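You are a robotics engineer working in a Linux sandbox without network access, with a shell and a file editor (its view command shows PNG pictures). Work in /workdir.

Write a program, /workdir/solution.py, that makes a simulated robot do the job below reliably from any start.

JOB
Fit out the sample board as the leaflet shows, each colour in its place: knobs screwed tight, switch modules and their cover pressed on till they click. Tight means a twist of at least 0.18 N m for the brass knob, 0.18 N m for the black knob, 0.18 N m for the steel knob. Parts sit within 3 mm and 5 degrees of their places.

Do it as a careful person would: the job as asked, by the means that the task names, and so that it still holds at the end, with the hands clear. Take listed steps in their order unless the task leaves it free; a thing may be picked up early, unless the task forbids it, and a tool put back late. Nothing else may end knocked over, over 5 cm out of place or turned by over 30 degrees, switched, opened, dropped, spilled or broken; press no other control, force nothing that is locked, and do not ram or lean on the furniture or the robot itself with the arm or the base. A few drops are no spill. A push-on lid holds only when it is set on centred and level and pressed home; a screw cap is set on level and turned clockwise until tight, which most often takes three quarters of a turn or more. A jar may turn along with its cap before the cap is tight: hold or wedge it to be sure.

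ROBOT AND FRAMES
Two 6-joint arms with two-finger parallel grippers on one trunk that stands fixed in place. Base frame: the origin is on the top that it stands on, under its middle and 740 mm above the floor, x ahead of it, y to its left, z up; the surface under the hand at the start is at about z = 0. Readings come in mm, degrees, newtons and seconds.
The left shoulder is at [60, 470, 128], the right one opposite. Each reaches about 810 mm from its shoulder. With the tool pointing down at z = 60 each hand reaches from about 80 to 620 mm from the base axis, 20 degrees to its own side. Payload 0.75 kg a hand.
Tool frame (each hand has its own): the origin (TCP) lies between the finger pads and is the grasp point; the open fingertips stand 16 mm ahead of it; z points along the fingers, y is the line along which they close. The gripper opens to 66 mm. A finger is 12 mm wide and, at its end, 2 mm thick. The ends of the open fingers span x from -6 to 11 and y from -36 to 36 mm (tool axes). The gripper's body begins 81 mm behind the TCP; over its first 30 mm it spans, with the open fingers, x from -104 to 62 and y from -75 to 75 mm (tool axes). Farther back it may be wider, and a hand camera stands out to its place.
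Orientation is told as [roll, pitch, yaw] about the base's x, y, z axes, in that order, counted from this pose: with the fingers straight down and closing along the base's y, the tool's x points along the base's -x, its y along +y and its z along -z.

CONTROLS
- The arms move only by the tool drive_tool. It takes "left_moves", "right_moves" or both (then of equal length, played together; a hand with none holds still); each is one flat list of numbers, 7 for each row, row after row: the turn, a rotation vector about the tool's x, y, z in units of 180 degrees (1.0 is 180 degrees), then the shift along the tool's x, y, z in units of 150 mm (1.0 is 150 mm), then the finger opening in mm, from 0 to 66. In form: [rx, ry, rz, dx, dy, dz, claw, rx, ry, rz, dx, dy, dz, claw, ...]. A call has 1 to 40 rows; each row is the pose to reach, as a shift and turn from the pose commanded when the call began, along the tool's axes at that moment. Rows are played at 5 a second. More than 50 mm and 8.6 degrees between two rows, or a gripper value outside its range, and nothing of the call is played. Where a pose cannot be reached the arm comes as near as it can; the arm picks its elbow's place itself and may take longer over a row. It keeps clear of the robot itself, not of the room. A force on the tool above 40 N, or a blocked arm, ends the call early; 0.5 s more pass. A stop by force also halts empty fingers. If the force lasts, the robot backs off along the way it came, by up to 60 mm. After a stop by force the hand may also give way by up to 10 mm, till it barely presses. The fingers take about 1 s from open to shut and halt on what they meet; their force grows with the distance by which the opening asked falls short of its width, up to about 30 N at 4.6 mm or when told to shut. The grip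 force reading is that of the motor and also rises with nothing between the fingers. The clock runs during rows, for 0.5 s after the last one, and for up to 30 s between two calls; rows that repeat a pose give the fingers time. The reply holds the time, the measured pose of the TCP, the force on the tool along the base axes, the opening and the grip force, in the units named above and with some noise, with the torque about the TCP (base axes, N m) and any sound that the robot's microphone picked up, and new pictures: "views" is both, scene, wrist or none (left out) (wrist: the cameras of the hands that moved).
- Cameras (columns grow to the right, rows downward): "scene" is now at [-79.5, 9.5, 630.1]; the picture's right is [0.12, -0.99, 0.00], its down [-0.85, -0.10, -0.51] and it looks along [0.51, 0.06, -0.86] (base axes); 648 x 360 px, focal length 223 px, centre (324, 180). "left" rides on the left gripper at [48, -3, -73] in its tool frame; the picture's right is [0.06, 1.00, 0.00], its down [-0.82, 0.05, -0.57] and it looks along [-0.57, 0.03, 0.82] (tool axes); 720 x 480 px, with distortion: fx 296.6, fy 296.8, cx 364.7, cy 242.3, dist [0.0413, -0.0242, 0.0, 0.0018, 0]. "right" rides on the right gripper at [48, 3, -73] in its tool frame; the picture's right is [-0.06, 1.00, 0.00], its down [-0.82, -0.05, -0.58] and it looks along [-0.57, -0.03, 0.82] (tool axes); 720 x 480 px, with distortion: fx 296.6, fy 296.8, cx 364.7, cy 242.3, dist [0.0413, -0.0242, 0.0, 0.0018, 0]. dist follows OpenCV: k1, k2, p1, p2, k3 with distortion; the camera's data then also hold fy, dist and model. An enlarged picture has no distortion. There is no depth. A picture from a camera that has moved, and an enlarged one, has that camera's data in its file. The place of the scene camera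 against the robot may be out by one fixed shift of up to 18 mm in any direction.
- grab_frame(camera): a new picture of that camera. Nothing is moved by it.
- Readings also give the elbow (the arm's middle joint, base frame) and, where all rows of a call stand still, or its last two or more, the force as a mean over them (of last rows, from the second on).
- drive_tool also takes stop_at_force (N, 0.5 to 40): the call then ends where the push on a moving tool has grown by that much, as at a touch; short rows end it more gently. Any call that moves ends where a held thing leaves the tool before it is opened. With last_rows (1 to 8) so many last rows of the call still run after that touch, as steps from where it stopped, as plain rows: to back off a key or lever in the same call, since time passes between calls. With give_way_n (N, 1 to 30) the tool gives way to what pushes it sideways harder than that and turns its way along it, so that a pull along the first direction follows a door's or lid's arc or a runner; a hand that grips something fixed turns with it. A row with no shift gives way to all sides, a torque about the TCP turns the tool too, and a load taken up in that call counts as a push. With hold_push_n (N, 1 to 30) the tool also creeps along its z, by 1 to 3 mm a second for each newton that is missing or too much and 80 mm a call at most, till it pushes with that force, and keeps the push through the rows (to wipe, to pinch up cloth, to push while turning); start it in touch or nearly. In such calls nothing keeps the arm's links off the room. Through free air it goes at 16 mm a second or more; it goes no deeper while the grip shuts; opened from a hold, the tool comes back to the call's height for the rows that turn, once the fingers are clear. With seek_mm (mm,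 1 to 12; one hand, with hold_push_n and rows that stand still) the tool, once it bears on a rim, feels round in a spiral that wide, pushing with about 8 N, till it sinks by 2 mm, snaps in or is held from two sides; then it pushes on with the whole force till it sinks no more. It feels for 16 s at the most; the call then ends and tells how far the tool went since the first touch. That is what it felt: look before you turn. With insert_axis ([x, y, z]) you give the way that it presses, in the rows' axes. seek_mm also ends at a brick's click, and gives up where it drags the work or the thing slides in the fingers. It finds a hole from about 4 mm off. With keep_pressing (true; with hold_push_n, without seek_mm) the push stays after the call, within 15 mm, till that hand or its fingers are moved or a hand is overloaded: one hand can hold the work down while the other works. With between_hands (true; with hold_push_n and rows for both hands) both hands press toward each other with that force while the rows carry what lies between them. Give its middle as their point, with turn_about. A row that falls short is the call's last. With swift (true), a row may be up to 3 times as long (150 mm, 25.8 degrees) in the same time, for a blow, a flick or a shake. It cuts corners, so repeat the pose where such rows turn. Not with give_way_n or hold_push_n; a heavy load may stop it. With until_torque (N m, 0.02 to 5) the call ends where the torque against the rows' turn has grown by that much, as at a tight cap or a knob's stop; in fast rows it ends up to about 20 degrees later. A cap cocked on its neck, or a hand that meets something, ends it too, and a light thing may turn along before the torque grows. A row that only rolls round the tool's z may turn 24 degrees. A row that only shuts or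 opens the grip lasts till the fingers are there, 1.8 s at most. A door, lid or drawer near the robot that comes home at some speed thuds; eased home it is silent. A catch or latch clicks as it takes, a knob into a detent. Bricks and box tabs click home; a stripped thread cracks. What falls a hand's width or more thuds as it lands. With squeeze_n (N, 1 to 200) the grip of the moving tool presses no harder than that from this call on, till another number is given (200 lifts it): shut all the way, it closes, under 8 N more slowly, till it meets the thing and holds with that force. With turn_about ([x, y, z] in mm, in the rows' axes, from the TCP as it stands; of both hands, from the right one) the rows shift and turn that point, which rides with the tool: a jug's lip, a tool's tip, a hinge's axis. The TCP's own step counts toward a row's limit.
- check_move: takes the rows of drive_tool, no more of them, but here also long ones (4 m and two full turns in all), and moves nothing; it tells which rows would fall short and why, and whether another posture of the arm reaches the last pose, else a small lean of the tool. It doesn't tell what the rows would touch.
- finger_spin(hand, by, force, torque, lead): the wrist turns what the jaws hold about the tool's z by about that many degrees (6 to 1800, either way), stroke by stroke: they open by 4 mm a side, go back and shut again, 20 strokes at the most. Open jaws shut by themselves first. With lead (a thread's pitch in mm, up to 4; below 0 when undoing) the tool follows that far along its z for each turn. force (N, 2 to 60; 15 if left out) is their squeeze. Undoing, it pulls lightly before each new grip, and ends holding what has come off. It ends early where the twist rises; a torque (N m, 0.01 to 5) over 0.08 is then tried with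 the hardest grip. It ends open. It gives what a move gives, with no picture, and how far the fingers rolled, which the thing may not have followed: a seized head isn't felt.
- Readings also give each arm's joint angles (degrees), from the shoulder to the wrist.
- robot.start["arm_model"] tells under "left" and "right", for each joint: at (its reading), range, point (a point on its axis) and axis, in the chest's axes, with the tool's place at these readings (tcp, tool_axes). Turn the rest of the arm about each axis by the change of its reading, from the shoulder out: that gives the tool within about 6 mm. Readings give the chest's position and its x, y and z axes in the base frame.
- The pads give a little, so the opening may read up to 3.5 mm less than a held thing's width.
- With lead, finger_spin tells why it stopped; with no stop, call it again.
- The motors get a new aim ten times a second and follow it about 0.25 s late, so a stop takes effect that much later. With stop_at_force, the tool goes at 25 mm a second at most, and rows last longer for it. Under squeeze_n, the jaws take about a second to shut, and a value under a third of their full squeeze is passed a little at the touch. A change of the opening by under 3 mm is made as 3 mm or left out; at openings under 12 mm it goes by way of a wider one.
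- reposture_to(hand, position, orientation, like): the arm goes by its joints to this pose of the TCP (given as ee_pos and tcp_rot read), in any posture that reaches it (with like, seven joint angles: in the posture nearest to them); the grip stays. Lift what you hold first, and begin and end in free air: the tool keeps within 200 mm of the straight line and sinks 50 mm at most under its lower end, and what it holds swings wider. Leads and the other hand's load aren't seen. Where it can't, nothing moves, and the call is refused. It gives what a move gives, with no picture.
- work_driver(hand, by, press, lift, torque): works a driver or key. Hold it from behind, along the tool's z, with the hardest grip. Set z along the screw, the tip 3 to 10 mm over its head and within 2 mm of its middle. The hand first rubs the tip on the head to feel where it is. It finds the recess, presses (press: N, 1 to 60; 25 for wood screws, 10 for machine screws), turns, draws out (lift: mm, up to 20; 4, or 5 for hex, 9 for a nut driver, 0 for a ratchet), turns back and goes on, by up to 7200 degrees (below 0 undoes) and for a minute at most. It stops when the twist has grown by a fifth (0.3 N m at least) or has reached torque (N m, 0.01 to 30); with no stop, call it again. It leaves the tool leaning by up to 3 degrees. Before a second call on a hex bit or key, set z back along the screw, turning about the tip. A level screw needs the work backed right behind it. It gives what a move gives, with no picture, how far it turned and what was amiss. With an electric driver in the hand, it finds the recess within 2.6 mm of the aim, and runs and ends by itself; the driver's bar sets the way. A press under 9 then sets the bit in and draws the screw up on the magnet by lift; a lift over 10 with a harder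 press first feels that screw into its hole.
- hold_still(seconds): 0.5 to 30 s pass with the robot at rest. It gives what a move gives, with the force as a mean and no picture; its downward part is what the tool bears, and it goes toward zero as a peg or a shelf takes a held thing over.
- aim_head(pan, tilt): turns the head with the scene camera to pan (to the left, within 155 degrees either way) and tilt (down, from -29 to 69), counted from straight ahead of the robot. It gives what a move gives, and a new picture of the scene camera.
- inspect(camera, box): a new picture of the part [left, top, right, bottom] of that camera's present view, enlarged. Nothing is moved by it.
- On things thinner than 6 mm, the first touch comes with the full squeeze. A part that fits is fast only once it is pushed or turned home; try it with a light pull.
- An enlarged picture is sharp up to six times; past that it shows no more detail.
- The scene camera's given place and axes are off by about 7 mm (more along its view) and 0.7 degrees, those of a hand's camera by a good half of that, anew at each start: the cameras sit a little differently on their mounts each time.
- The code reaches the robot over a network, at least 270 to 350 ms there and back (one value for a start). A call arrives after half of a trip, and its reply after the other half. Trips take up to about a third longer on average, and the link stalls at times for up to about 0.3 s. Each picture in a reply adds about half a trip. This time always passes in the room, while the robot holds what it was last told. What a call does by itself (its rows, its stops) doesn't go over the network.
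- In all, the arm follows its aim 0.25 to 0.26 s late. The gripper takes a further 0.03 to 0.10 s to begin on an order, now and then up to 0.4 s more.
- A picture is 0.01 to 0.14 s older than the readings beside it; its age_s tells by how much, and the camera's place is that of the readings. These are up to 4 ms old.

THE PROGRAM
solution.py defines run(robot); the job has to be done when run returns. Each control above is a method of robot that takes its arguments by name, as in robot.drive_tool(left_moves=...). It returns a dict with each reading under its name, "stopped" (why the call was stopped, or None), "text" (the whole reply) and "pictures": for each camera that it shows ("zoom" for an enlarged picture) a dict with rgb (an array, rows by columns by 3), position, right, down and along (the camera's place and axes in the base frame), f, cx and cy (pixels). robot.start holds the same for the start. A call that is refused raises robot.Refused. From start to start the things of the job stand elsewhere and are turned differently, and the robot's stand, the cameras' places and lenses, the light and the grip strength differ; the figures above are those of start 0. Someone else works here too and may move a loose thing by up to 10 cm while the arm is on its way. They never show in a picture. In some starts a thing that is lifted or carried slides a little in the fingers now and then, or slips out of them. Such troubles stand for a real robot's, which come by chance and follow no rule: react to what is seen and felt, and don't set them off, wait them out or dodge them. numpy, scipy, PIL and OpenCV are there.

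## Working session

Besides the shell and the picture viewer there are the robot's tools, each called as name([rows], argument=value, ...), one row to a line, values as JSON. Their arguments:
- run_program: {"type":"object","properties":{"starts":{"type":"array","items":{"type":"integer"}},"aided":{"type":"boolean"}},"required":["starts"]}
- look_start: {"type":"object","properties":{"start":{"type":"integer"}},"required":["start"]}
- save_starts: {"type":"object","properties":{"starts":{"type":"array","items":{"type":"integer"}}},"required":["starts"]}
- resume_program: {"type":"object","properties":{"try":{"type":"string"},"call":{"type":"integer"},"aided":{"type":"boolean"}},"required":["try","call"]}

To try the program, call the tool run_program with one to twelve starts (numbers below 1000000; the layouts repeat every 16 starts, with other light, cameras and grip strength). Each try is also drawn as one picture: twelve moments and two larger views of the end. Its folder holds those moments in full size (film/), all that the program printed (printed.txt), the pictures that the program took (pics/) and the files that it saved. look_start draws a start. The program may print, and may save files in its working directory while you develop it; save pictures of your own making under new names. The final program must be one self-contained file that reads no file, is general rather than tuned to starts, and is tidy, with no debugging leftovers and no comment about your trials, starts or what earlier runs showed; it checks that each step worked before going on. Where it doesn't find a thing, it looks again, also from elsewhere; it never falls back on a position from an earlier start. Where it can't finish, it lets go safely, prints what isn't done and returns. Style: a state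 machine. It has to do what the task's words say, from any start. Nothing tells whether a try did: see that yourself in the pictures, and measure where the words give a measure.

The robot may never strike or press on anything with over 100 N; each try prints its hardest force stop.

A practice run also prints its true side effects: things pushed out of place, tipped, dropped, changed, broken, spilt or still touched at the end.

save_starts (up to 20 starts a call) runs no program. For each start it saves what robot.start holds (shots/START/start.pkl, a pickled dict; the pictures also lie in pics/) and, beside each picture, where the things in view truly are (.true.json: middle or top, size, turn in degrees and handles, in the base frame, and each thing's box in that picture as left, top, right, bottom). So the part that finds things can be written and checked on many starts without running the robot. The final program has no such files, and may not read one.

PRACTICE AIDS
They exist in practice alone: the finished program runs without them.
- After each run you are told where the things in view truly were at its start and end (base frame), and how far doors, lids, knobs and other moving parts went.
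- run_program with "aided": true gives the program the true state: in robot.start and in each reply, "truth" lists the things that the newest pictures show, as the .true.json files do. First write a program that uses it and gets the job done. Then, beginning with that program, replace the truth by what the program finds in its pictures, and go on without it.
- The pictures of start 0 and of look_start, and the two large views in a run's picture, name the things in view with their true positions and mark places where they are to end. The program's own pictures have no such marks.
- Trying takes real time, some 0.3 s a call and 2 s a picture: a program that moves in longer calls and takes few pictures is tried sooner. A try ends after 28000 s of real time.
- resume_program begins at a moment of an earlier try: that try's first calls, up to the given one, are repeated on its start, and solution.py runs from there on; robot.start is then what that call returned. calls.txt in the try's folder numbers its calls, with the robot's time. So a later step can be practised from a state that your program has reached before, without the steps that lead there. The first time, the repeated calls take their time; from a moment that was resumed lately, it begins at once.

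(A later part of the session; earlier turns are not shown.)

```bash
cd /workdir; cat src/a_base.py src/b_shapes.py src/e_parts.py
```

```text
"""Fits out the sample board: stones, doors, knobs, switch modules and cover, in the leaflet's order.

Lengths are in mm and angles in degrees unless a name says otherwise. Poses are 4 x 4 matrices.
A part's own frame has its origin in the middle of its underside and x along its long side.
"""
import math

import cv2
import numpy as np
from scipy.optimize import least_squares
from scipy.spatial.transform import Rotation

# ---------------------------------------------------------------------------------------------
# Poses
# ---------------------------------------------------------------------------------------------

UP = np.array([0.0, 0.0, 1.0])
FLIP = np.diag([-1.0, 1.0, -1.0, 1.0])


def frame(rotation, position):
    pose = np.eye(4)
    pose[:3, :3] = rotation
    pose[:3, 3] = position
    return pose


def shift(x=0.0, y=0.0, z=0.0):
    return frame(np.eye(3), (x, y, z))


def planar(x, y, z, yaw):
    c, s = math.cos(math.radians(yaw)), math.sin(math.radians(yaw))
    return frame([[c, -s, 0], [s, c, 0], [0, 0, 1]], (x, y, z))


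def turn_z(angle):
    return planar(0, 0, 0, angle)


def turn_x(angle):
    return twist([0, 0, 0, angle, 0, 0])


def turn_y(angle):
    return twist([0, 0, 0, 0, angle, 0])


def twist(vector):
    """The pose given by a shift and a rotation vector."""
    return frame(cv2.Rodrigues(np.radians(np.array(vector[3:6], float)))[0], vector[:3])


def untwist(pose):
    return np.r_[pose[:3, 3], np.degrees(Rotation.from_matrix(pose[:3, :3]).as_rotvec())]


def inverse(pose):
    return frame(pose[:3, :3].T, -pose[:3, :3].T @ pose[:3, 3])


def carry(pose, points):
    return np.asarray(points, float) @ pose[:3, :3].T + pose[:3, 3]


def offset(pose, reference):
    """Shift and turn, along the base axes, that lead from reference to pose."""
    return untwist(frame(pose[:3, :3] @ reference[:3, :3].T, pose[:3, 3] - reference[:3, 3]))


def yaw_of(pose):
    return math.degrees(math.atan2(pose[1, 0], pose[0, 0]))


def tilt_of(pose):
    return math.degrees(math.acos(np.clip(pose[2, 2], -1, 1)))


def levelled(pose, z):
    return planar(pose[0, 3], pose[1, 3], z, yaw_of(pose))


def wrap(angle, period=360.0):
    return (angle + period / 2) % period - period / 2


def unit(vectors):
    return vectors / np.maximum(np.linalg.norm(vectors, axis=-1, keepdims=True), 1e-9)


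def grid(*axes):
    return np.stack(np.meshgrid(*axes, indexing="ij"), -1).reshape(-1, len(axes))


def span(reach, step):
    count = int(math.ceil(reach / step))
    return np.arange(-count, count + 1) * float(step)


# ---------------------------------------------------------------------------------------------
# Shapes
# ---------------------------------------------------------------------------------------------

ANY, DARK_INSIDE, BRIGHT_INSIDE, WARM_INSIDE = range(4)


class Edges:
    """Points along the edges of a shape, each with the two faces that meet there."""

    FIELDS = ("point", "along", "outward", "face_a", "face_b", "contrast", "slack", "group", "outline")

    def __init__(self, **fields):
        self.__dict__.update(fields)

    @staticmethod
    def run(points, along, outward, face_a, face_b, contrast=ANY):
        """One edge. Its slack, which is none at first, tells how far it may lie from its nominal place."""
        count = len(points)
        vectors = [unit(np.broadcast_to(np.array(v, float), (count, 3))) for v in (along, outward, face_a, face_b)]
        marks = [np.full(count, value) for value in (contrast, 0.0, 0, False)]
        return Edges(**dict(zip(Edges.FIELDS, [np.array(points, float), *vectors, *marks])))

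    @staticmethod
    def join(parts):
        fields = {name: np.concatenate([getattr(part, name) for part in parts]) for name in Edges.FIELDS}
        starts = np.cumsum([0] + [part.group.max(initial=0) + 1 for part in parts])
        fields["group"] = np.concatenate([part.group + start for part, start in zip(parts, starts)])
        return Edges(**fields)

    def changed(self, **fields):
        return Edges(**dict(self.__dict__, **fields))

    def moved(self, pose, slack=0.0):
        turned = {name: getattr(self, name) @ pose[:3, :3].T for name in ("along", "outward", "face_a", "face_b")}
        return self.changed(point=carry(pose, self.point), slack=self.slack + slack, **turned)

    def peeping(self, slope):
        """The same edges under an overhang: they show only to a look that is flatter than slope."""
        return self.changed(face_b=unit(self.outward - slope * UP))

    def outlined(self):
        """The same edges where they cannot be told from their own faces: they show only in the outline."""
        return self.changed(outline=np.ones(len(self.point), bool))

    def facing(self, eye):
        sight = unit(eye - self.point)
        a, b = ((sight * face).sum(-1) > 0.06 for face in (self.face_a, self.face_b))
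        return np.where(self.outline, a ^ b, a | b)

    def only(self, chosen):
        return Edges(**{name: getattr(self, name)[chosen] for name in Edges.FIELDS})


def line(start, end, outward, face_a, face_b, step, contrast=ANY, margin=1.5):
    start, end = np.array(start, float), np.array(end, float)
    length = np.linalg.norm(end - start)
    steps = np.linspace(margin, length - margin, max(3, int(length / step) + 1)) / length
    return Edges.run(start + steps[:, None] * (end - start), end - start, outward, face_a, face_b, contrast)


def rectangle(x, y, z, length, width, step, face=UP, contrast=ANY, margin=1.5):
    """The four edges of a level face that looks up or down."""
    sides = []
    for out in np.array([[1.0, 0, 0], [-1, 0, 0], [0, 1, 0], [0, -1, 0]]):
        half = np.array([length / 2, width / 2, 0])
        middle, reach = np.array([x, y, z]) + out * half, out[[1, 0, 2]] * half
        sides.append(line(middle - reach, middle + reach, out, face, out, step, contrast, margin))
    return Edges.join(sides)


def circle(x, z, radius, count, face_a, face_b, contrast=ANY):
    """A level circle in four arcs; the faces are given as (outward, upward)."""
    arcs = []
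    for angle in np.split((np.arange(count) + 0.5) * 2 * np.pi / count + np.pi / 4, 4):
        out = np.stack([np.cos(angle), np.sin(angle), 0 * angle], 1)
        arcs.append(Edges.run(out * radius + [x, 0, z], np.cross(UP, out), out, out * face_a[0] + UP * face_a[1],
                              out * face_b[0] + UP * face_b[1], contrast))
    return Edges.join(arcs)


def cuboid(length, width, bottom, top, step):
    return Edges.join([rectangle(0, 0, top, length, width, step), rectangle(0, 0, bottom, length, width, step * 1.5, -UP)])


def uprights(length, width, bottom, top, step):
    """The four upright edges of a box."""
    return Edges.join([line((x * length / 2, y * width / 2, bottom), (x * length / 2, y * width / 2, top), (x, y, 0),
                            (x, 0, 0), (0, y, 0), step) for x, y in grid([-1, 1], [-1, 1])])


def limbs(radius, bottom, top, step):
    """The sides of an upright cylinder, which show as edges only in its outline."""
    side = line((radius, 0, bottom), (radius, 0, top), (1, 0, 0), (1, -0.27, 0), (1, 0.27, 0), step).outlined()
    return Edges.join([side.moved(turn_z(angle), 0.2) for angle in range(0, 360, 30)])


def slab(length, width, levels):
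    """Points that fill level rectangles."""
    return grid(*(np.linspace(-side / 2, side / 2, 2 + int(side / 9)) for side in (length, width)), levels)


def rings(radius, levels):
    return np.vstack([circle(0, z, radius, 12, (0, 1), (0, 1)).point for z in levels])


class Block:
    """An upright or tilted box that hides things and must not be touched."""

    def __init__(self, pose, size):
        self.half = np.array(size, float) / 2
        self.pose = pose @ shift(z=self.half[2])

    def distance(self, points):
        beyond = np.abs(carry(inverse(self.pose), points)) - self.half
        return np.linalg.norm(np.maximum(beyond, 0), axis=-1) + np.minimum(beyond.max(-1), 0)

    def entry(self, eye, points, margin):
        """How far along the way from eye to each point the block begins, as a share of that way."""
        local = inverse(self.pose)
        start = carry(local, eye)
        ray = carry(local, points) - start
        ray = np.where(np.abs(ray) < 1e-9, 1e-9, ray)
        a, b = (-self.half - margin - start) / ray, (self.half + margin - start) / ray
        near, far = np.minimum(a, b).max(-1), np.maximum(a, b).min(-1)
        return np.where((near < far) & (far > 0), near, np.inf)

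    def hides(self, eye, points, margin=1.0):
        return self.entry(eye, points, margin) < 1


class Shape:
    """One kind of part.

    edges are those that fix its pose from above, and more_edges those that matter when it lies otherwise. hull holds
    the points on which it can rest, and tumbles the turns by which it can fall over. period is the turn after which
    it looks the same, and grip_depth tells how far the fingertips reach down its sides.
    """

    def __init__(self, size, edges, more_edges, hull, tumbles, period, grip_depth):
        self.size, self.edges, self.hull, self.tumbles = np.array(size, float), edges, hull, tumbles
        self.wire = Edges.join([edges.changed(contrast=0 * edges.contrast), *more_edges])
        self.height, self.period, self.grip_depth = self.size[2], period, grip_depth
        self.middle = shift(z=self.height / 2)


HOLE_X = -20.0
STONE = Shape((50, 50, 20), cuboid(50, 50, 0, 20, 2.5), [uprights(50, 50, 0, 20, 3.0)],
              slab(50, 50, [0, 20]), [turn_y(90)], 90, 10.0)
DOOR = Shape((100, 56, 18),
             Edges.join([cuboid(100, 56, 0, 18, 3.0), circle(HOLE_X, 18, 3.3, 16, (0, 1), (0, 1), DARK_INSIDE)]),
             [uprights(100, 56, 0, 18, 3.0)], slab(100, 56, [0]), [], 360, 9.0)
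KNOB = Shape((27, 27, 26),
             Edges.join([circle(0, 26, 12.55, 48, (0, 1), (1, 0.1)),
                         circle(0, 14, 13.2, 32, (1, 0), (0, -1)).moved(shift(), 0.2)]),
             [limbs(13.2, 14, 26, 2.0), circle(0, 0, 9, 32, (0, -1), (1, -0.45))],
             np.vstack([rings(9, [0]), rings(13.2, [14, 26])]), [turn_y(90), turn_y(73), turn_y(180)], 0, 12.0)
KNOB_OUTLINE = Edges.join([circle(0, 25.3, 13.45, 48, (0, 1), (1, 0)), circle(0, 17.9, 13.15, 48, (1, 0), (0, -1)),
                           limbs(13.3, 17, 26, 2.0), circle(0, 0, 9, 32, (0, -1), (1, -0.9))]).outlined()
MODULE = Shape((36, 28, 27),
               Edges.join([rectangle(0, 0, 26.7, 35.5, 27.5, 1.8, margin=2.0),
                           rectangle(0, 0, 15.3, 35.7, 27.7, 1.8, -UP, BRIGHT_INSIDE, 2.0),
                           rectangle(0, 0, 0, 30, 24, 2.5, -UP, DARK_INSIDE).peeping(0.24)]
                          + [line((x, -11, 27), (x, 11, 27), (x, 0, 0), UP, UP, 1.5, DARK_INSIDE) for x in (-0.55, 0.55)]),
               [uprights(35.6, 27.6, 15.3, 26.7, 2.0), uprights(30, 24, 0, 13, 2.5)],
               np.vstack([slab(30, 24, [0]), slab(36, 28, [15, 27])]), [turn_y(85), turn_x(86), turn_y(180)], 180, 10.0)
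COVER = Shape((102, 54, 10), Edges.join([cuboid(102, 54, 0, 10, 3.5), rectangle(0, 0, 10, 75, 29.6, 3.5)]),
              [], slab(102, 54, [0]), [], 180, 7.0)

BOARD_SIZE = (230.0, 350.0, 27.0)
BOARD_TOP = BOARD_SIZE[2]
POCKET_FLOOR = 21.0
FRAME_TOP = 33.0
STUD_TOP = 46.0
COLUMNS = (125.0, 40.0, -45.0, -130.0)
STONE_ROW, DOOR_ROW, MODULE_PITCH = -66.0, 40.0, 37.0
BOARD_EDGES = Edges.join(
    [rectangle(0, 0, BOARD_TOP, *BOARD_SIZE[:2], 5)]
    + [rectangle(STONE_ROW, y, BOARD_TOP, 51.6, 51.6, 4, contrast=WARM_INSIDE) for y in COLUMNS]
    + [rectangle(DOOR_ROW, y, BOARD_TOP, 101.6, 57.6, 4, contrast=WARM_INSIDE) for y in COLUMNS[:3]]
    + [rectangle(DOOR_ROW, COLUMNS[3], FRAME_TOP, 94, 46, 3, contrast=BRIGHT_INSIDE)]
    + [rectangle(DOOR_ROW + side * MODULE_PITCH / 2, COLUMNS[3], FRAME_TOP, 30.3, 24.4, 3, contrast=DARK_INSIDE)
       for side in (-1, 1)])

LEAFLET_FACE = twist([0, 0, 1, 0, -60, 0])
LEAFLET_EDGES = rectangle(152, 0, 0, 304, 420, 8).moved(LEAFLET_FACE)
SHOULDERS = {"left": np.array([60.0, 470.0]), "right": np.array([60.0, -470.0])}
POLE = np.array([20.0, 0.0])


def solid_blocks(shape, pose, grow):
    """The blocks that a part fills; the cover is a frame round its window."""
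    base = pose @ shift(z=-grow / 2)
    if shape is not COVER:
        return [Block(base, shape.size + grow)]
    bars = [(0, 20.9, 102, 12.2), (44.25, 0, 13.5, 54)]
    return [Block(base @ shift(side * x, side * y), np.add((length, width, shape.height), grow))
            for x, y, length, width in bars for side in (-1, 1)]


def board_block(board):
    return Block(board, BOARD_SIZE)


def leaflet_blocks(leaflet):
    """The leaning sheet and its stand; the leaflet's frame is in the middle of its front foot."""
    if leaflet is None:
        return []
    return [Block(leaflet @ LEAFLET_FACE @ shift(152, 0, -60), (306, 420, 60)),
            Block(leaflet @ shift(135), (120, 420, 130))]


# ---------------------------------------------------------------------------------------------
# The parts
# ---------------------------------------------------------------------------------------------

TOPPLED = 50.0


class Part:
    """A part, its place in the board's frame, and what is known of where it is."""

    def __init__(self, name, shape, finish, x, y, z):
        self.name, self.shape, self.finish = name, shape, finish
        self.edges, self.wire = (KNOB_OUTLINE, KNOB_OUTLINE) if finish == "black" else (shape.edges, shape.wire)
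        self.place = shift(x, y, z)
        self.pose = self.last_seen = None
        self.placed = self.examined = self.fastened = self.done = False
        self.failures, self.astray = 0, False

    def edges_at(self, pose):
        return self.edges if tilt_of(pose) < TOPPLED else self.wire

    def lose(self, pose):
        """Notes that the part may lie anyhow, somewhere about pose."""
        self.pose, self.last_seen, self.astray = None, pose, True
        self.placed = self.examined = self.fastened = self.done = False


def parts_in_order():
    """The parts in the order of the leaflet's steps, each with its place."""
    stones = zip(("marble", "granite", "limestone", "terrazzo"), ("white", "speckled", "tan", "pink"), COLUMNS)
    knobs = zip(("brass", "black", "steel"), ("gold", "black", "white"), COLUMNS)
    return ([Part(f"{name} sample", STONE, finish, STONE_ROW, y, POCKET_FLOOR) for name, finish, y in stones]
            + [Part(f"{finish} door", DOOR, finish, DOOR_ROW, y, POCKET_FLOOR)
               for finish, y in zip(("blue", "white", "green"), COLUMNS)]
            + [Part(f"{name} knob", KNOB, finish, DOOR_ROW + HOLE_X, y, POCKET_FLOOR + DOOR.height)
               for name, finish, y in knobs]
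            + [Part(f"{name} switch module", MODULE, "white", DOOR_ROW + side * MODULE_PITCH / 2, COLUMNS[3],
                    FRAME_TOP - 15) for name, side in (("far", 1), ("near", -1))]
            + [Part("switch cover", COVER, "gold", DOOR_ROW, COLUMNS[3], BOARD_TOP)])
```

```bash
cd /workdir; cat src/g_arm.py src/f_hand.py
```

```text
# ---------------------------------------------------------------------------------------------
# The arms
# ---------------------------------------------------------------------------------------------

class Setback(Exception):
    """A step did not work out."""


class Link:
    """The robot, with its newest readings and the number of clicks that it has heard."""

    def __init__(self, robot):
        self.robot, self.last, self.clicks = robot, robot.start, 0

    def call(self, name, **arguments):
        try:
            reply = getattr(self.robot, name)(**arguments)
        except self.robot.Refused as refusal:
            raise Setback(f"{name} was refused: {refusal}") from refusal
        if "left_ee_pos" in reply:
            self.last = reply
        self.clicks += any(word in str(reply.get("heard")) for word in ("snap", "click"))
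        return reply


class Arm:
    """One arm. Joint values are those that the motors report; hand poses are the true ones on the table.

    The joints are soft and stick, so each is aimed beyond its goal by what friction and weight hold back.
    """

    UPPER, BEND, FOREARM, WRIST, SHOULDER_HEIGHT = 305.92, 11.22, 300.0, 199.75, 128.0
    LOWEST = np.array([-170, -100, 18, -170, -100, -170])
    HIGHEST = np.array([170, 66, 170, 170, 122, 170])
    STIFFNESS = np.array([3900, 3900, 4500, 1400, 1400, 700])  # N mm for each degree
    CLOSE_ENOUGH = np.array([0.02, 0.03, 0.03, 0.12, 0.12, 0.2])
    LEARNING = np.array([0.7, 0.7, 0.7, 0.3, 0.3, 0.4])

    def __init__(self, link, side):
        self.link, self.side = link, side
        self.sign = 1 if side == "left" else -1
        self.shoulder = np.r_[SHOULDERS[side], self.SHOULDER_HEIGHT]
        self.nominal_mount = inverse(self.reading) @ camera_pose(link.last["pictures"][side])
        self.mount = self.nominal_mount
        self.set_errors(np.zeros(18))
        self.aim, self.way, self.trim = self.joints, np.ones(6), np.zeros((2, 6))
        self.claw = WIDE_OPEN
        self.load = self.held = self.width = None
        self.lost_aim, self.parked = True, False

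    # Kinematics

    def set_errors(self, errors):
        self.errors, self.base, self.tool = errors, twist(errors[6:12]), twist(errors[12:18])

    def chain(self, joints):
        """Pose of the tool, and places of elbow and wrist, of an ideal arm."""
        swing, upper, lower = np.radians([joints[0], joints[1] + self.BEND, joints[1] + joints[2]])
        ahead = np.array([math.cos(swing), math.sin(swing), 0])
        elbow = self.shoulder + self.UPPER * (ahead * math.sin(upper) + UP * math.cos(upper))
        wrist = elbow + self.FOREARM * (ahead * math.sin(lower) + UP * math.cos(lower))
        pose = (turn_z(joints[0]) @ turn_y(joints[1] + joints[2]) @ turn_z(joints[3]) @ turn_y(joints[4])
                @ turn_z(joints[5]))
        pose[:3, 3] = wrist + self.WRIST * pose[:3, 2]
        return pose, elbow, wrist

    def fold(self, radius, height):
        """Shoulder and elbow angles that bring the wrist there, or as near as it gets."""
        cosine = (radius ** 2 + height ** 2 - self.UPPER ** 2 - self.FOREARM ** 2) / (2 * self.UPPER * self.FOREARM)
        bend = math.acos(np.clip(cosine, -1, 1))
        upper = math.atan2(radius, height) - math.atan2(math.sin(bend), self.UPPER / self.FOREARM + math.cos(bend))
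        return math.degrees(upper) - self.BEND, math.degrees(bend) + self.BEND

    def unchain(self, pose):
        x, y, z = pose[:3, 3] - self.WRIST * pose[:3, 2] - self.shoulder
        swing, (shoulder, elbow) = math.degrees(math.atan2(y, x)), self.fold(math.hypot(x, y), z)
        rest = (turn_z(swing) @ turn_y(shoulder + elbow))[:3, :3].T @ pose[:3, :3]
        return np.r_[swing, shoulder, elbow, np.degrees([math.atan2(rest[1, 2], rest[0, 2]), math.acos(rest[2, 2]),
                                                         math.atan2(rest[2, 1], -rest[2, 0])])]

    def hand_at(self, joints):
        return self.base @ self.chain(joints + self.errors[:6])[0] @ self.tool

    def solve(self, hand):
        """The joint values for a pose of the hand, or None if it is out of reach."""
        ideal = self.unchain(inverse(self.base) @ hand @ inverse(self.tool))
        joints = ideal - self.errors[:6]
        joints[5] = wrap(joints[5])
        inside = (joints >= self.LOWEST).all() and (joints <= self.HIGHEST).all() and ideal[2] > self.BEND + 5
        return joints if inside and abs(joints[3]) < 80 else None

    def need(self, hand):
        joints = self.solve(hand)
        if joints is None:
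            raise Setback(f"a pose is out of the {self.side} hand's reach")
        return joints

    def to_polar(self, joints):
        x, y, z = self.chain(joints)[2] - self.shoulder
        return np.array([joints[0], math.hypot(x, y), z, joints[3], joints[1] + joints[2] + joints[4], joints[5]])

    def from_polar(self, polar):
        shoulder, elbow = self.fold(polar[1], polar[2])
        return np.array([polar[0], shoulder, elbow, polar[3], polar[4] - shoulder - elbow, polar[5]])

    # Readings

    @property
    def reading(self):
        last = self.link.last
        turn = Rotation.from_euler("xyz", last[self.side + "_tcp_rot"], degrees=True).as_matrix()
        return frame(turn, last[self.side + "_ee_pos"]) @ FLIP

    @property
    def joints(self):
        return self.unchain(self.reading)

    @property
    def hand(self):
        return self.hand_at(self.joints)

    @property
    def opening(self):
        return self.link.last[self.side + "_gripper_width"]

    @property
    def resistance(self):
        """The torque against a clockwise turn of the hand, in N m."""
        return -float(np.dot(self.link.last[self.side + "_ft_torque"], self.reading[:3, 2]))

    @property
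    def force(self):
        return np.array(self.link.last[self.side + "_contact_force"])

    def holds(self, width):
        return abs(self.opening - width + 1.2) < 3.5

    def picture(self):
        return self.link.call("grab_frame", camera=self.side)["pictures"][self.side]

    def look(self):
        self.play([self.aim] * 2)
        view = View(self.picture(), self.hand @ self.mount)
        mask_fingers(view, self.hand, self.opening)
        return view

    # Moving

    def lead(self, joints, way):
        """How far ahead of each joint its aim has to be while it turns one way or the other."""
        reach = self.to_polar(joints)[1] / 1000
        rising = np.array([0.3, 0.14 - 0.97 * reach, -0.1, 0.12, 0.14, 0.33]) + self.trim[0]
        falling = np.array([-0.3, 0.57 - 5.17 * reach, -1.1, -0.12, -0.14, -0.33]) + self.trim[1]
        return np.where(way > 0, rising, np.where(way < 0, falling, (rising + falling) / 2))

    def flex(self, joints, force):
        """The further lead that makes the hand push with a force, given along the base axes."""
        here = self.chain(joints)[0][:3, 3]
        levers = np.array([self.chain(joints + 0.01 * axis)[0][:3, 3] - here for axis in np.eye(6)]) * 100
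        return np.degrees(levers @ force) / self.STIFFNESS

    def rows(self, aims, start):
        origin, rows = inverse(self.chain(start)[0]), []
        for aim in aims:
            move = untwist(origin @ self.chain(aim)[0])
            rows += [float(value) for value in (*move[3:] / 180, *move[:3] / 150, self.claw)]
        return {self.side + "_moves": rows}

    def play(self, aims, **options):
        """Sends aims to the motors, cut into rows that the robot accepts."""
        steps = [self.aim]
        for aim in aims:
            move, change = offset(self.chain(aim)[0], self.chain(steps[-1])[0]), np.abs(aim - steps[-1])
            turn = max(np.linalg.norm(move[3:]), change[5]) / (8 if change[:5].any() or options else 20)
            steps += list(np.linspace(steps[-1], aim, 2 + int(max(np.linalg.norm(move[:3]) / 45, turn)))[1:])
        self.parked = False
        for chunk in np.array_split(steps[1:], 1 + (len(steps) - 2) // 40):
            reply = self.link.call("drive_tool", views="none", **self.rows(chunk, self.aim), **options)
            self.aim = chunk[-1]
            if reply["stopped"]:
                self.forget_aim()
                if options and "torque" in reply["stopped"]:
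                    break
                raise Setback(f"the {self.side} arm was stopped: {reply['stopped']}")
        if self.load is not None and not self.holds(self.width):
            raise Setback(f"the {self.load.name} slipped out")
        return reply

    def roll(self, angle, rest=0, **options):
        """Turns the last joint alone, clockwise as seen from behind the hand."""
        self.way[5] = np.sign(angle)
        return self.play([self.aim + [0, 0, 0, 0, 0, angle]] * (1 + rest), **options)

    def relax(self):
        """Stops pushing, pulling and twisting."""
        self.play([self.joints + self.lead(self.joints, np.zeros(6))])

    def forget_aim(self):
        """After a move that the robot ended or steered itself, the aim is known only roughly."""
        self.aim, self.lost_aim = self.joints + self.lead(self.joints, np.zeros(6)), True

    def restore_aim(self):
        """Makes the aim known again by naming a pose outright. Needs free air."""
        if self.lost_aim:
            self.aim = self.joints + self.lead(self.joints, np.zeros(6))
            self.reposture(self.aim, like=self.link.last[self.side + "_joint angles"])

    def reposture(self, joints, **options):
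        pose = self.chain(joints)[0]
        angles = Rotation.from_matrix((pose @ FLIP)[:3, :3]).as_euler("xyz", degrees=True)
        reply = self.link.call("reposture_to", hand=self.side, position=pose[:3, 3].tolist(),
                               orientation=angles.tolist(), **options)
        self.aim, self.lost_aim = joints, False
        if reply["stopped"]:
            self.forget_aim()
            raise Setback(f"the {self.side} arm was stopped: {reply['stopped']}")

    def follow(self, path, push=0.0, rest=2, learn=True):
        """Runs through a path of joint values, pushing down with some force."""
        aims, before = [], self.joints
        moved = np.zeros(6, bool)
        for joints in path:
            turning = np.abs(joints - before) > self.CLOSE_ENOUGH
            self.way = np.where(turning, np.sign(joints - before), self.way)
            before, moved = np.where(turning, joints, before), moved | turning
            aim = joints + self.lead(joints, self.way)
            aims.append(aim + self.flex(joints, -push * UP) if push else np.where(moved, aim, self.aim))
        reply = self.play(aims + aims[-1:] * rest)
        if learn and not push:
            change = self.LEARNING * moved * np.clip(path[-1] - self.joints, -1, 1)
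            self.trim = np.clip(self.trim + [change * (self.way > 0), change * (self.way < 0)], -2, 2)
        return reply

    def glide(self, start, end, pace):
        """A path that starts and ends gently and covers pace mm a row at most."""
        first, last = self.to_polar(start), self.to_polar(end)
        change = np.abs(last - first)
        length = math.hypot(math.radians(change[0]) * max(first[1], last[1]), change[1], change[2]) + 3 * change[3:5].sum()
        turn = abs(last[5] - first[5] - last[0] + first[0]) + change[3:5].sum()
        count = int(max(length / pace, turn / 7)) + 2
        speeds = np.minimum(np.minimum(np.arange(count) + 1, count - np.arange(count)), 2.5)
        return [self.from_polar(first + share * (last - first)) for share in np.cumsum(speeds) / speeds.sum()]

    def move(self, hand, pace=12.0, **options):
        return self.follow(self.glide(self.joints, self.need(hand), pace), **options)

    def within_reach(self, hand):
        """That pose, or one drawn in toward the shoulder just as far as it takes."""
        inward = unit(self.shoulder - hand[:3, 3]) * [1, 1, 0]
        for distance in range(0, 240, 4):
            joints = self.solve(shift(*(distance * inward)) @ hand)
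            if joints is not None and joints[2] > self.LOWEST[2] + 2:
                return shift(*(distance * inward)) @ hand
        return hand

    def settle(self, hand, within_mm, within_degrees=1.0, tries=4, sag=None):
        """Corrects the hand's pose by the readings until the fingertips are close enough to where they belong."""
        tips = shift(z=FINGERTIP + 8)
        for attempt in range(tries + 1):
            error = offset(self.hand @ tips, hand @ tips)
            dbg('   settle', attempt, error, self.need(hand) - self.joints)
            if (math.hypot(*error[:2]) < within_mm and abs(error[2]) < (sag or within_mm)
                    and np.abs(error[3:]).max() < within_degrees):
                return True
            if attempt < tries:
                self.move(hand, 8.0)
        return False

    def grip(self, opening, rows=4):
        self.claw = float(np.clip(opening, 0, WIDE_OPEN))
        return self.play([self.aim] * rows)

    # Keeping clear

    def gaps(self, path, blocks, opening=None, load=None):
        """For each block, how near the fingers with their load come to it, and how near the rest of the arm."""
        front = finger_points(self.claw if opening is None else opening)
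        if load is not None:
            front = np.vstack([front, load])
        hands = [self.hand_at(joints) for joints in path]
        forearms = np.vstack([np.linspace(*self.chain(joints)[1:], 8) for joints in path])
        front, body = (np.vstack([carry(hand, points) for hand in hands]) for points in (front, BODY_POINTS))
        return np.array([[block.distance(front).min(),
                          min(block.distance(body).min(), block.distance(forearms).min() - 45)] for block in blocks])

    def load_points(self):
        if self.load is None:
            return None
        length, width, height = self.load.shape.size
        return carry(self.held, grid(np.linspace(-length / 2, length / 2, 2 + int(length / 14)),
                                     np.linspace(-width / 2, width / 2, 2 + int(width / 14)), [0, height]))

    def travel(self, end, blocks):
        """Goes to the joint values end on the lowest route that keeps clear of the blocks."""
        start, load = self.joints, self.load_points()
        wanted = np.minimum(np.minimum(self.gaps([start], blocks, load=load), self.gaps([end], blocks, load=load)) - 2,
                            [16, 25])
        first, last = self.to_polar(start), self.to_polar(end)
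        best = None
        routes = grid([0, 40, 80, 130, 190], [0, 10, 25, 45, 80, 130])
        for drawn_in, rise in [(None, None), *routes[np.argsort(routes @ [1, 1 if load is None else 4])]]:
            stops = [start]
            for polar in () if rise is None else (first, last):
                level = max(first[2], last[2]) + rise
                radius = min(polar[1], max(first[1], last[1]) - drawn_in, math.sqrt(600 ** 2 - level ** 2))
                stops.append(self.from_polar(np.r_[polar[0], max(radius, min(polar[1], 230)), level, polar[3:]]))
            stops.append(end)
            legs = [(a, b) for a, b in zip(stops, stops[1:]) if np.abs(a - b).max() > 0.05] or [(start, end)]
            probe = [joints for a, b in legs for joints in self.glide(a, b, 15)]
            short = (wanted - self.gaps(probe, blocks, load=load)).max()
            if best is None or short < best[0]:
                best = short, legs
            if short <= 0:
                break
        dbg('  travel', self.side, 'short', best[0], len(best[1]), drawn_in, rise)
        if best[0] > 12:
            raise Setback(f"no clear route for the {self.side} hand")
        pace = 34 if load is None else 24
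        self.follow([joints for a, b in best[1] for joints in self.glide(a, b, pace)])

    def accepts(self, hands):
        """Whether the robot itself finds these poses in reach, one after the other."""
        path = [self.need(hand) for hand in hands]
        way = self.glide(self.joints, path[0], 80)
        path = way[::1 + len(way) // 30] + path
        return "fall short" not in self.link.call("check_move", **self.rows(path, self.aim))["text"]


# ---------------------------------------------------------------------------------------------
# The hand's own shape
# ---------------------------------------------------------------------------------------------

FINGERTIP = 16.0
WIDE_OPEN = 66.0


def on_finger(points, opening, side):
    """Points of a finger, given with y outward from its pad, in the hand's frame."""
    return (np.array(points, float) + [0, opening / 2, 0]) * [1, side, 1]


def finger_edges(opening):
    """The outline of both fingers as the hand's camera sees it."""
    outline = [((4.52, 0, 16.07), (-1.69, -0.06, 15.93), (0, 0, 1)),
               ((-1.97, -0.14, 15.95), (-14.98, 3.56, -19.93), (-1, -1, 0)),
               ((7.99, 1.81, 15.29), (13.34, 13.91, -11.51), (0.5, 1, 0.5))]
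    return Edges.join([line(*on_finger([start, end], opening, side), np.multiply(out, [1, side, 1]), -UP, -UP, 0.9,
                            DARK_INSIDE, 0.9) for side in (-1, 1) for start, end, out in outline])


def mask_fingers(view, hand, opening):
    """Marks the part of a hand camera's picture that its fingers fill."""
    outline = [(-18.3, 4.5, -29), (-2, 0, 16), (4.5, 0, 16), (8, 2, 16), (15.3, 18.2, -20), (16, 22, -27)]
    cover = np.zeros(view.open.shape, np.uint8)
    for side in (-1, 1):
        at = view.pixels(carry(hand, on_finger(outline, opening, side)))
        far = [at[-1] + [side * 900, 0], at[-1] + [side * 900, 900], at[0] + 2 * (at[0] - at[1])]
        cv2.fillPoly(cover, [np.vstack([at, far]).round().astype(np.int32)], 1)
    view.open *= 1 - cv2.dilate(cover, np.ones((11, 11), np.uint8))


def fit_mount(pictures, openings, nominal):
    """Where the camera truly sits on the hand, from pictures of the empty fingers."""
    views = [View(picture, nominal) for picture in pictures]
    edges, moves = [finger_edges(opening) for opening in openings], grid(span(9, .6), span(9, .6), span(14, 1), [0])
    bonus = sum(edge_scores(view, shown, np.eye(4), moves, 3.0) for view, shown in zip(views[1:], edges[1:]))
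    fit = max((refine(views, edges, pose, np.eye(4), [6, 6, 8, 0.25, 0.25, 0.25], (8, 5, 3, 2, 1.5))
               for pose in search(views[0], edges[0], np.eye(4), moves, 3.0, 4, bonus=bonus)),
              key=lambda found: found.strength)
    return inverse(fit.pose) @ nominal, fit.support


def finger_points(opening):
    sections = [(16, -2, 5, 2), (8, -5, 8, 5), (0, -8, 10, 9), (-10, -12, 12, 14), (-22, -16, 15, 22),
                (-40, -22, 22, 40), (-60, -25, 25, 42)]
    corners = [(x, y, z) for z, low, high, thick in sections for x in (low, high) for y in (0, thick)]
    return np.vstack([on_finger(corners, opening, side) for side in (-1, 1)])


BODY_POINTS = np.vstack([grid(np.linspace(-104, 62, 6), np.linspace(-75, 75, 5), [-81, -111]),
                         grid([-104, -20, 70], [-60, 0, 60], [-150]), grid([35, 70], [-22, 22], [-62])])


PINCH = shift(z=FINGERTIP - 3) @ turn_x(90)


def fit_held(view, edges, hand, pose, turning):
    """Fits a part between the fingers. It can only have slid along the pads and turned about the closing line."""
    pivot = hand @ PINCH
    inside = inverse(pivot) @ pose
    edges, slides = edges.moved(inside), (span(9, 0.8), np.arange(-3, 10, 1.5), [0])
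    fit = refine([view], edges, pivot, pivot, [0.6, 0.6, 0.3, 0.3, 0.3, 0.5], (3, 2, 1.5))
    for most in (12, 36) if turning else (0,):
        if most < 20 or fit.support < 0.65:
            sigma = [4, 4, 0.3, 0.3, 0.3, 0.2 + most / 3]
            slid = locate(view, edges, pivot, sigma, grid(*slides, span(most, 2)), 2.0, keep=6)
            fit = slid if slid.strength > fit.strength + 0.06 else fit
    fit.pose = fit.pose @ inside
    return fit
```

```bash
cd /workdir; cat src/c_view.py src/d_trail.py
```

```text
# ---------------------------------------------------------------------------------------------
# Pictures, and fitting shapes to them
# ---------------------------------------------------------------------------------------------

def camera_pose(picture):
    left, _, right = np.linalg.svd(np.array([picture["right"], picture["down"], picture["along"]]).T)
    return frame(left @ right, picture["position"])


def sample(image, pixels):
    flat = np.clip(pixels.reshape(-1, pixels.shape[-2], 2), -9, 9000).astype(np.float32)
    values = [cv2.remap(image, rows, None, cv2.INTER_LINEAR, borderMode=cv2.BORDER_REPLICATE)
              for rows in np.split(flat, range(30000, len(flat), 30000))]
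    return np.concatenate(values).reshape(pixels.shape[:-1] + image.shape[2:])


class View:
    """A picture, the pose of its camera, and what blocks its sight."""

    def __init__(self, picture, pose):
        self.rgb = np.asarray(picture["rgb"])
        self.smooth = cv2.GaussianBlur(self.rgb.astype(np.float32), (0, 0), 0.8)
        self.focal = np.array([picture["f"], picture.get("fy") or picture["f"]], float)
        self.centre = np.array([picture["cx"], picture["cy"]]) - 0.5
        self.dist = picture.get("dist")
        self.pose = pose
        self.open = np.pad(np.ones(np.subtract(self.rgb.shape[:2], 8), np.float32), 4)
        self.ridge_maps = {}
        self.picture = picture

    @property
    def eye(self):
        return self.pose[:3, 3]

    def pixels(self, points):
        """Where points show; those out of the field of view land far outside the picture."""
        local = (points - self.eye) @ self.pose[:3, :3]
        depth = np.maximum(local[..., 2], 1.0)
        x, y = local[..., 0] / depth, local[..., 1] / depth
        if self.dist is not None:
            k1, k2, p1, p2, k3 = self.dist
            square = np.minimum(x * x + y * y, 2.6)
            gain = 1 + square * (k1 + square * (k2 + square * k3))
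            x, y = (x * gain + 2 * p1 * x * y + p2 * (square + 2 * x * x),
                    y * gain + p1 * (square + 2 * y * y) + 2 * p2 * x * y)
        return np.where(local[..., 2:] > 5, np.stack([x, y], -1) * self.focal + self.centre, -5000.0)

    def shows(self, points):
        return sample(self.open, self.pixels(points)) > 0.99

    def normals(self, edges):
        """Pixels of the edge points, with unit vectors along the edges and outward across them."""
        at = self.pixels(edges.point)
        along = unit(self.pixels(edges.point + 0.3 * edges.along) - at)
        across = along[:, ::-1] * [-1, 1]
        outward = ((self.pixels(edges.point + 0.3 * edges.outward) - at) * across).sum(1)
        return at, along, across * np.where(outward < 0, -1, 1)[:, None]

    def visible(self, edges, blocks=()):
        seen = edges.facing(self.eye) & self.shows(edges.point)
        for block in blocks:
            seen &= ~block.hides(self.eye, edges.point)
        return seen

    def ridges(self, blur):
        if blur not in self.ridge_maps:
            self.ridge_maps[blur] = ridge_map(self.smooth, blur, self.open)
        return self.ridge_maps[blur]


def ridge_map(image, blur, valid):
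    """Edge strength times the cosine and sine of twice the edge's direction: texture cancels in it."""
    scale = (image.mean(2, keepdims=True) + 40) * 8
    dx, dy = cv2.Sobel(image, cv2.CV_32F, 1, 0) / scale, cv2.Sobel(image, cv2.CV_32F, 0, 1) / scale
    xx, yy, xy = (dx * dx).sum(2), (dy * dy).sum(2), (dx * dy).sum(2)
    field = np.dstack([xx - yy, 2 * xy]) * (valid / (xx + yy + 0.04 ** 2))[..., None]
    return cv2.GaussianBlur(field.astype(np.float32), (0, 0), blur)


def edge_scores(view, edges, pose, moves, blur, blocks=()):
    """How well the edges fit the picture at pose @ move, for each (x, y, z, yaw) in moves."""
    scores = np.zeros(len(moves))
    for yaw in np.unique(moves[:, 3]):
        chosen = moves[:, 3] == yaw
        placed = edges.moved(pose @ planar(0, 0, 0, yaw))
        facing = placed.facing(view.eye)
        for block in blocks:
            facing &= ~block.hides(view.eye, placed.point)
        placed = placed.only(np.flatnonzero(facing)[::1 + facing.sum() // 160])
        if len(placed.point):
            across = view.normals(placed)[2]
            double = np.stack([across[:, 0] ** 2 - across[:, 1] ** 2, 2 * across[:, 0] * across[:, 1]], 1)
            points = placed.point + (moves[chosen, :3] @ pose[:3, :3].T)[:, None]
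            scores[chosen] = (sample(view.ridges(blur), view.pixels(points)) * double).sum(2).mean(1)
    return scores


def search(view, edges, pose, moves, blur, keep=3, blocks=(), bonus=0.0):
    """The best few poses among pose @ move that differ from each other."""
    scores = edge_scores(view, edges, pose, moves, blur, blocks) + bonus
    radius = np.linalg.norm(edges.point[:, :2], axis=1).mean()
    spots = moves * [1, 1, 0.3, math.radians(radius)]
    apart = 2.5 * blur * np.linalg.norm(pose[:3, 3] - view.eye) / view.focal[0]
    best = []
    while len(best) < keep and scores.max() > -9:
        index = scores.argmax()
        best.append(pose @ planar(*moves[index]))
        scores[np.linalg.norm(spots - spots[index], axis=1) < apart] = -9
    return best


def match(view, edges, reach):
    """Looks across each edge point for the picture's edge. Gives its pixel, the way across, and if one was found."""
    at, along, across = view.normals(edges)
    steps = np.arange(-reach - 1.5, reach + 1.6, 0.5)
    line_pixels = at[:, None] + across[:, None] * steps[:, None]
    profile = np.mean([sample(view.smooth, line_pixels + side * along[:, None]) for side in (-3, -1.5, 0, 1.5, 3)], 0)
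    change = profile[:, 2:] - profile[:, :-2]
    level = profile.mean((1, 2))[:, None] + 40
    warmth = (profile[..., 0] - profile[..., 2]) / (profile.sum(2) + 60)
    responses = [np.linalg.norm(change, axis=2) / level, 1.7 * change.mean(2) / level, -1.7 * change.mean(2) / level,
                 3.0 * (warmth[:, :-2] - warmth[:, 2:])]
    response = np.choose(edges.contrast[:, None], responses)
    steps = steps[1:-1]
    before, peak, after = response[:, :-2], response[:, 1:-1], response[:, 2:]
    merit = np.sqrt(np.clip(peak, 0, 0.5)) * np.exp(-0.5 * (steps[1:-1] / reach) ** 2)
    merit *= (peak >= before) & (peak >= after) & (peak > 0.025)
    rows, index = np.arange(len(at)), merit.argmax(1)
    a, b, c = before[rows, index], peak[rows, index], after[rows, index]
    step = steps[1:-1][index] + 0.25 * np.clip((a - c) / np.minimum(a - 2 * b + c, -1e-9), -2, 2)
    return at + across * step[:, None], across, merit[rows, index] > 0, b


class Fit:
    """A fitted pose; support is the share of the visible edge points that the picture bears out."""

    def __init__(self, pose, support=0.0, count=0, information=None, strength=0.0):
        self.pose, self.support, self.count, self.strength = pose, support, count, strength
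        self.information = np.zeros((6, 6)) if information is None else information

    def spread(self, sigma):
        return np.sqrt(np.diag(np.linalg.inv(self.information + np.diag(1 / np.square(sigma)))))


def refine(views, edges, pose, prior, sigma, reaches=(5, 3, 2, 1.5), blocks=()):
    """Pulls the edges (one set, or a list with a set for each view) onto the pictures.

    sigma tells how far, in its own axes, the pose may be from prior.
    """
    stiffness = np.diag(1 / np.square(sigma))
    for reach in reaches:
        pairs = []
        for view, shown in zip(views, edges if isinstance(edges, list) else [edges] * len(views)):
            placed = shown.moved(pose)
            seen = view.visible(placed, blocks)
            if seen.any():
                pairs.append((view, shown.only(seen), *match(view, placed.only(seen), reach)))
        if not pairs or sum(pair[4].sum() for pair in pairs) < 8:
            return Fit(pose)
        found, strength = (np.concatenate([pair[i] for pair in pairs]) for i in (4, 5))
        variance = np.concatenate([point_variance(pair[0], pair[1], pose) for pair in pairs])

        def errors(trial):
            return np.concatenate([((view.pixels(carry(trial, part.point)) - at) * across).sum(1)
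                                   for view, part, at, across, _, _ in pairs])

        error = errors(pose)
        slope = np.stack([(errors(pose @ twist(0.05 * axis)) - error) / 0.05 for axis in np.eye(6)], 1)
        drift, step = untwist(inverse(prior) @ pose), np.zeros(6)
        for width in (reach, reach / 2, reach / 3, reach / 3):
            weight = found / variance / (1 + ((error + slope @ step) / max(width, 0.7)) ** 2)
            information = slope.T @ (slope * weight[:, None])
            step = -np.linalg.solve(information + stiffness, slope.T @ (weight * error) + stiffness @ drift)
        pose = pose @ twist(step)
    slack = np.concatenate([slack_pixels(pair[0], pair[1], pose) for pair in pairs])
    good = found & (np.abs(error + slope @ step) < 1.0 + slack)
    return Fit(pose, good.mean(), good.sum(), information, (good * np.sqrt(np.clip(strength, 0, 0.3) / 0.3)).mean())


def slack_pixels(view, edges, pose):
    return edges.slack * view.focal[0] / np.linalg.norm(carry(pose, edges.point) - view.eye, axis=1)


def point_variance(view, edges, pose):
    """Points of one edge err together, so a long edge counts for less than the sum of its points."""
    return 0.25 + np.bincount(edges.group)[edges.group] * (0.04 + slack_pixels(view, edges, pose) ** 2)


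def locate(view, edges, prior, sigma, moves, blur, blocks=(), keep=3):
    """A wide search followed by a fine fit."""
    reaches = (2 * blur, 1.3 * blur, 3, 2, 1.5)
    fits = [refine([view], edges, pose, prior, sigma, reaches, blocks)
            for pose in search(view, edges, prior, moves, blur, keep, blocks)]
    return max(fits, key=lambda fit: fit.strength)


# ---------------------------------------------------------------------------------------------
# Finding a part that has fallen and may lie anyhow
# ---------------------------------------------------------------------------------------------

class Relief:
    """How high the known things reach round a spot."""

    REACH = 130

    def __init__(self, spot, board, blocks):
        self.corner = spot[:2] - self.REACH
        steps = np.arange(2 * self.REACH + 1.0)
        ground = grid(steps + self.corner[0], steps + self.corner[1], [0.0])
        x, y, _ = carry(inverse(board), ground).T
        height = BOARD_TOP * within(x, y, *BOARD_SIZE[:2])
        for column in COLUMNS:
            height[within(x - STONE_ROW, y - column, 52, 52) | within(x - DOOR_ROW, y - column, 102, 58)] = POCKET_FLOOR
        for block in blocks:
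            if block.distance(spot) < 1.5 * self.REACH:
                height = np.maximum(height, 200 * (1 - block.entry(ground + 200 * UP, ground, 0.0)))
        self.height = height.reshape(len(steps), -1).astype(np.float32)

    def at(self, points):
        return sample(self.height, (points[..., :2] - self.corner)[..., ::-1])

    def along_sight(self, eye, point, above):
        """Where the line from eye through point comes within some height of what lies under it."""
        levels = np.arange(100, -1, -1.0)[:, None]
        ray = eye + (point - eye) * (eye[2] - levels) / (eye[2] - point[2])
        return ray[np.argmax(ray[:, 2] <= self.at(ray) + above)]


def resting_poses(shape, tumble, relief, spot):
    """The poses in which a part that has made a tumble can lie near a spot, flat or propped up on something."""
    flat = shape.size[0] > 45
    reach, step = (32, 4) if shape.size[0] > 90 else (21, 3)
    places = spot * [1, 1, 0] + grid(span(reach, step), span(reach, step), [0])
    slopes = [np.eye(4)] + [turn_z(way) @ turn_y(angle) @ turn_z(-way) for angle in range(7, 43 if flat else 22, 7)
                            for way in range(0, 360, 30 if flat else 60)]
    upright = abs(tumble[2, 2]) > 0.99
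    hull, poses = (shape.hull - shape.middle[:3, 3]) * [0.92, 0.92, 1], []
    for yaw in np.arange(0, (min(shape.period, 180) or 1) if upright else 360, 7.5 if flat else 15):
        turns = np.array([slope @ turn_z(yaw) @ tumble for slope in slopes])
        points = hull @ turns[:, :3, :3].transpose(0, 2, 1)
        heights = (relief.at(points[:, None] + places[:, None]) - points[:, None, :, 2]).max(-1)
        chosen = heights < heights.min(0) + 0.3
        chosen[0] |= heights[0] < heights.min(0) + 8
        slope, place = np.nonzero(chosen)
        found = turns[slope]
        found[:, :3, 3] = places[place] + heights[slope, place, None] * UP
        poses.append(found @ inverse(shape.middle))
    return np.concatenate(poses)


def pose_scores(views, edges, poses, blur_mm):
    """How well the edges fit the pictures at each of many poses."""
    edges = edges.only(np.arange(0, len(edges.point), 1 + len(edges.point) // 110))
    back, places = poses[:, :3, :3].transpose(0, 2, 1), poses[:, None, :3, 3]
    points, along, scores = edges.point @ back + places, edges.along @ back, 0.0
    for view in views:
        seen = edges.facing((view.eye - places) @ poses[:, :3, :3])
        at = view.pixels(points)
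        u, v = np.moveaxis(unit(view.pixels(points + 0.3 * along) - at), 2, 0)
        scale = view.focal[0] / np.linalg.norm(places.mean(0) - view.eye)
        ridges = sample(view.ridges(round(max(1.0, blur_mm * scale), 1)), at)
        scores += ((ridges[..., 0] * (v * v - u * u) - ridges[..., 1] * 2 * u * v) * seen).sum(1) / (seen.sum(1) + 5)
    return scores


def best_apart(poses, scores, hull, count, apart):
    """The best poses among those whose hulls differ from each other's."""
    order = np.argsort(-scores)[:1500]
    points = hull @ poses[order, :3, :3].transpose(0, 2, 1) + poses[order, None, :3, 3]
    marks = np.hstack([points.mean(1), points.min(1), points.max(1)])
    kept, free = [], np.ones(len(order), bool)
    while free.any() and len(kept) < count:
        kept.append(free.argmax())
        free &= np.abs(marks - marks[kept[-1]]).max(1) > apart
    return poses[order[kept]]


def climb(views, part, poses, scores):
    """Improves the best of some poses by random nudges that grow finer; gives the few best that are left."""
    shape, chance = part.shape, np.random.default_rng(0)
    for count, size in ((60, 3.5), (60, 2.6), (40, 2.0), (24, 1.5), (12, 1.1), (8, 0.8)):
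        sigma = size * np.repeat([0.8, math.degrees(2.6 / np.linalg.norm(shape.size))], 3)
        nudges = [shape.middle @ twist(nudge) @ inverse(shape.middle) for nudge in chance.normal(0, sigma, (90, 6))]
        trials = best_apart(poses, scores, shape.hull, count, 1.5 * size)[:, None] @ np.array([np.eye(4)] + nudges)
        scores = pose_scores(views, part.wire, trials.reshape(-1, 4, 4), min(size, 2.5)).reshape(len(trials), -1)
        poses, scores = trials[np.arange(len(trials)), scores.argmax(1)], scores.max(1)
    return best_apart(poses, scores, shape.hull, 4, 2.0)


def fit_fallen(views, part, relief, spot, blocks, place):
    """The pose, upright or not, that best explains what several views show about a spot.

    A pose counts for less if nothing bears the part there, and for a little more if it is level or in its place.
    """
    shape, fits = part.shape, []
    slacks = [part.wire.moved(np.eye(4), 1.2 if view.dist is None else 0.4) for view in views]
    core = (shape.hull - shape.middle[:3, 3]) * [0.8, 0.8, 1]
    for tumble in [np.eye(4)] + shape.tumbles:
        poses = resting_poses(shape, tumble, relief, spot)
        scores = np.concatenate([pose_scores(views, part.wire, some, 2.5)
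                                 for some in np.array_split(poses, 1 + len(poses) // 3000)])
        for pose in climb(views, part, poses, scores):
            fit = refine(views, slacks, pose, pose, [3, 3, 3, 6, 6, 6], (4, 3, 2, 1.5), blocks)
            hull = carry(fit.pose @ shape.middle, core)
            gap = (hull[:, 2] - relief.at(hull)).min()
            fit.strength += 0.03 * (tilt_of(fit.pose) < 4) - 0.04 * max(0.0, -gap - 2.5, gap - 4)
            fits.append(fit)
            dbg('     fallen', round(tilt_of(tumble)), fit.pose[:3, 3], round(tilt_of(fit.pose)), fit.support, fit.strength, fit.count, gap)
    if np.linalg.norm(place[:2, 3] - spot[:2]) < 40:
        fits.append(refine(views, slacks, place, place, [0.7, 0.7, 3, 0.7, 0.7, 0.7], (8, 5, 3, 2, 1.5), blocks))
        fits[-1].strength += 0.05 if fits[-1].support > 0.75 else -1
    return max(fits, key=lambda fit: fit.strength)


def behind(table, blocks, margin):
    """The part of a table map that the blocks fill in its picture."""
    eye, points = table.views[0].eye, table.points.reshape(-1, 3)
    filled = np.zeros(len(points), bool)
    for block in blocks:
        filled |= block.hides(eye, eye + 1.04 * (points - eye), margin)
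    return filled.reshape(table.valid.shape)


def likeliest(table, parts, pose):
    """Which of some parts of one shape has the colour that a table map shows at a pose."""
    maps, spot = colour_maps(table.tone), behind(table, [Block(pose, parts[0].shape.size)], -3.0)
    return max(parts, key=lambda part: maps[part.finish][spot].sum())


def odd_spots(table, before, part, on_board, explained):
    """Spots of a table map where there is something that nothing known explains, the likeliest for a part first.

    On the table that is whatever differs from the bare top, and on the board what has changed since before.
    """
    odd = ramp((np.abs(table.tone) / [0.25, 0.06, 0.06]).max(2), 0.6, 1.3)
    change = np.zeros_like(odd)
    if before is not None:
        ratio = cv2.GaussianBlur(np.log((table.rgb + 12) / (before.rgb + 12)), (0, 0), 0.7)
        change = ramp(np.abs(ratio - np.median(ratio[table.valid], 0)).max(2), 0.08, 0.25)
    likeness = colour_maps(table.tone)[part.finish]
    weight = np.where(behind(table, on_board, 3.0), change * (0.8 + 0.4 * likeness),
                      np.maximum(odd, likeness) * (0.3 + 0.5 * change + 0.4 * likeness))
    reach = np.min([np.linalg.norm(table.points[..., :2] - shoulder, axis=2) for shoulder in SHOULDERS.values()], 0)
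    weight *= clear_of_robot(table) & ~behind(table, explained, 5.0) & (reach < 690)
    score = cv2.GaussianBlur(weight.astype(np.float32), (0, 0), 0.3 * part.shape.size[:2].mean() / table.STEP)
    favour = 1.0
    if part.last_seen is not None:
        favour = 0.5 + np.exp(-np.linalg.norm(table.points[..., :2] - part.last_seen[:2, 3], axis=2) / 120)
    spots, peaks = [], (score == cv2.dilate(score, np.ones((15, 15), np.uint8))) & (score > 0.12)
    for point in table.points[peaks][np.argsort(-(score * favour)[peaks])]:
        if all(np.linalg.norm(point - spot) > 30 for spot in spots):
            spots.append(point)
    return spots
```

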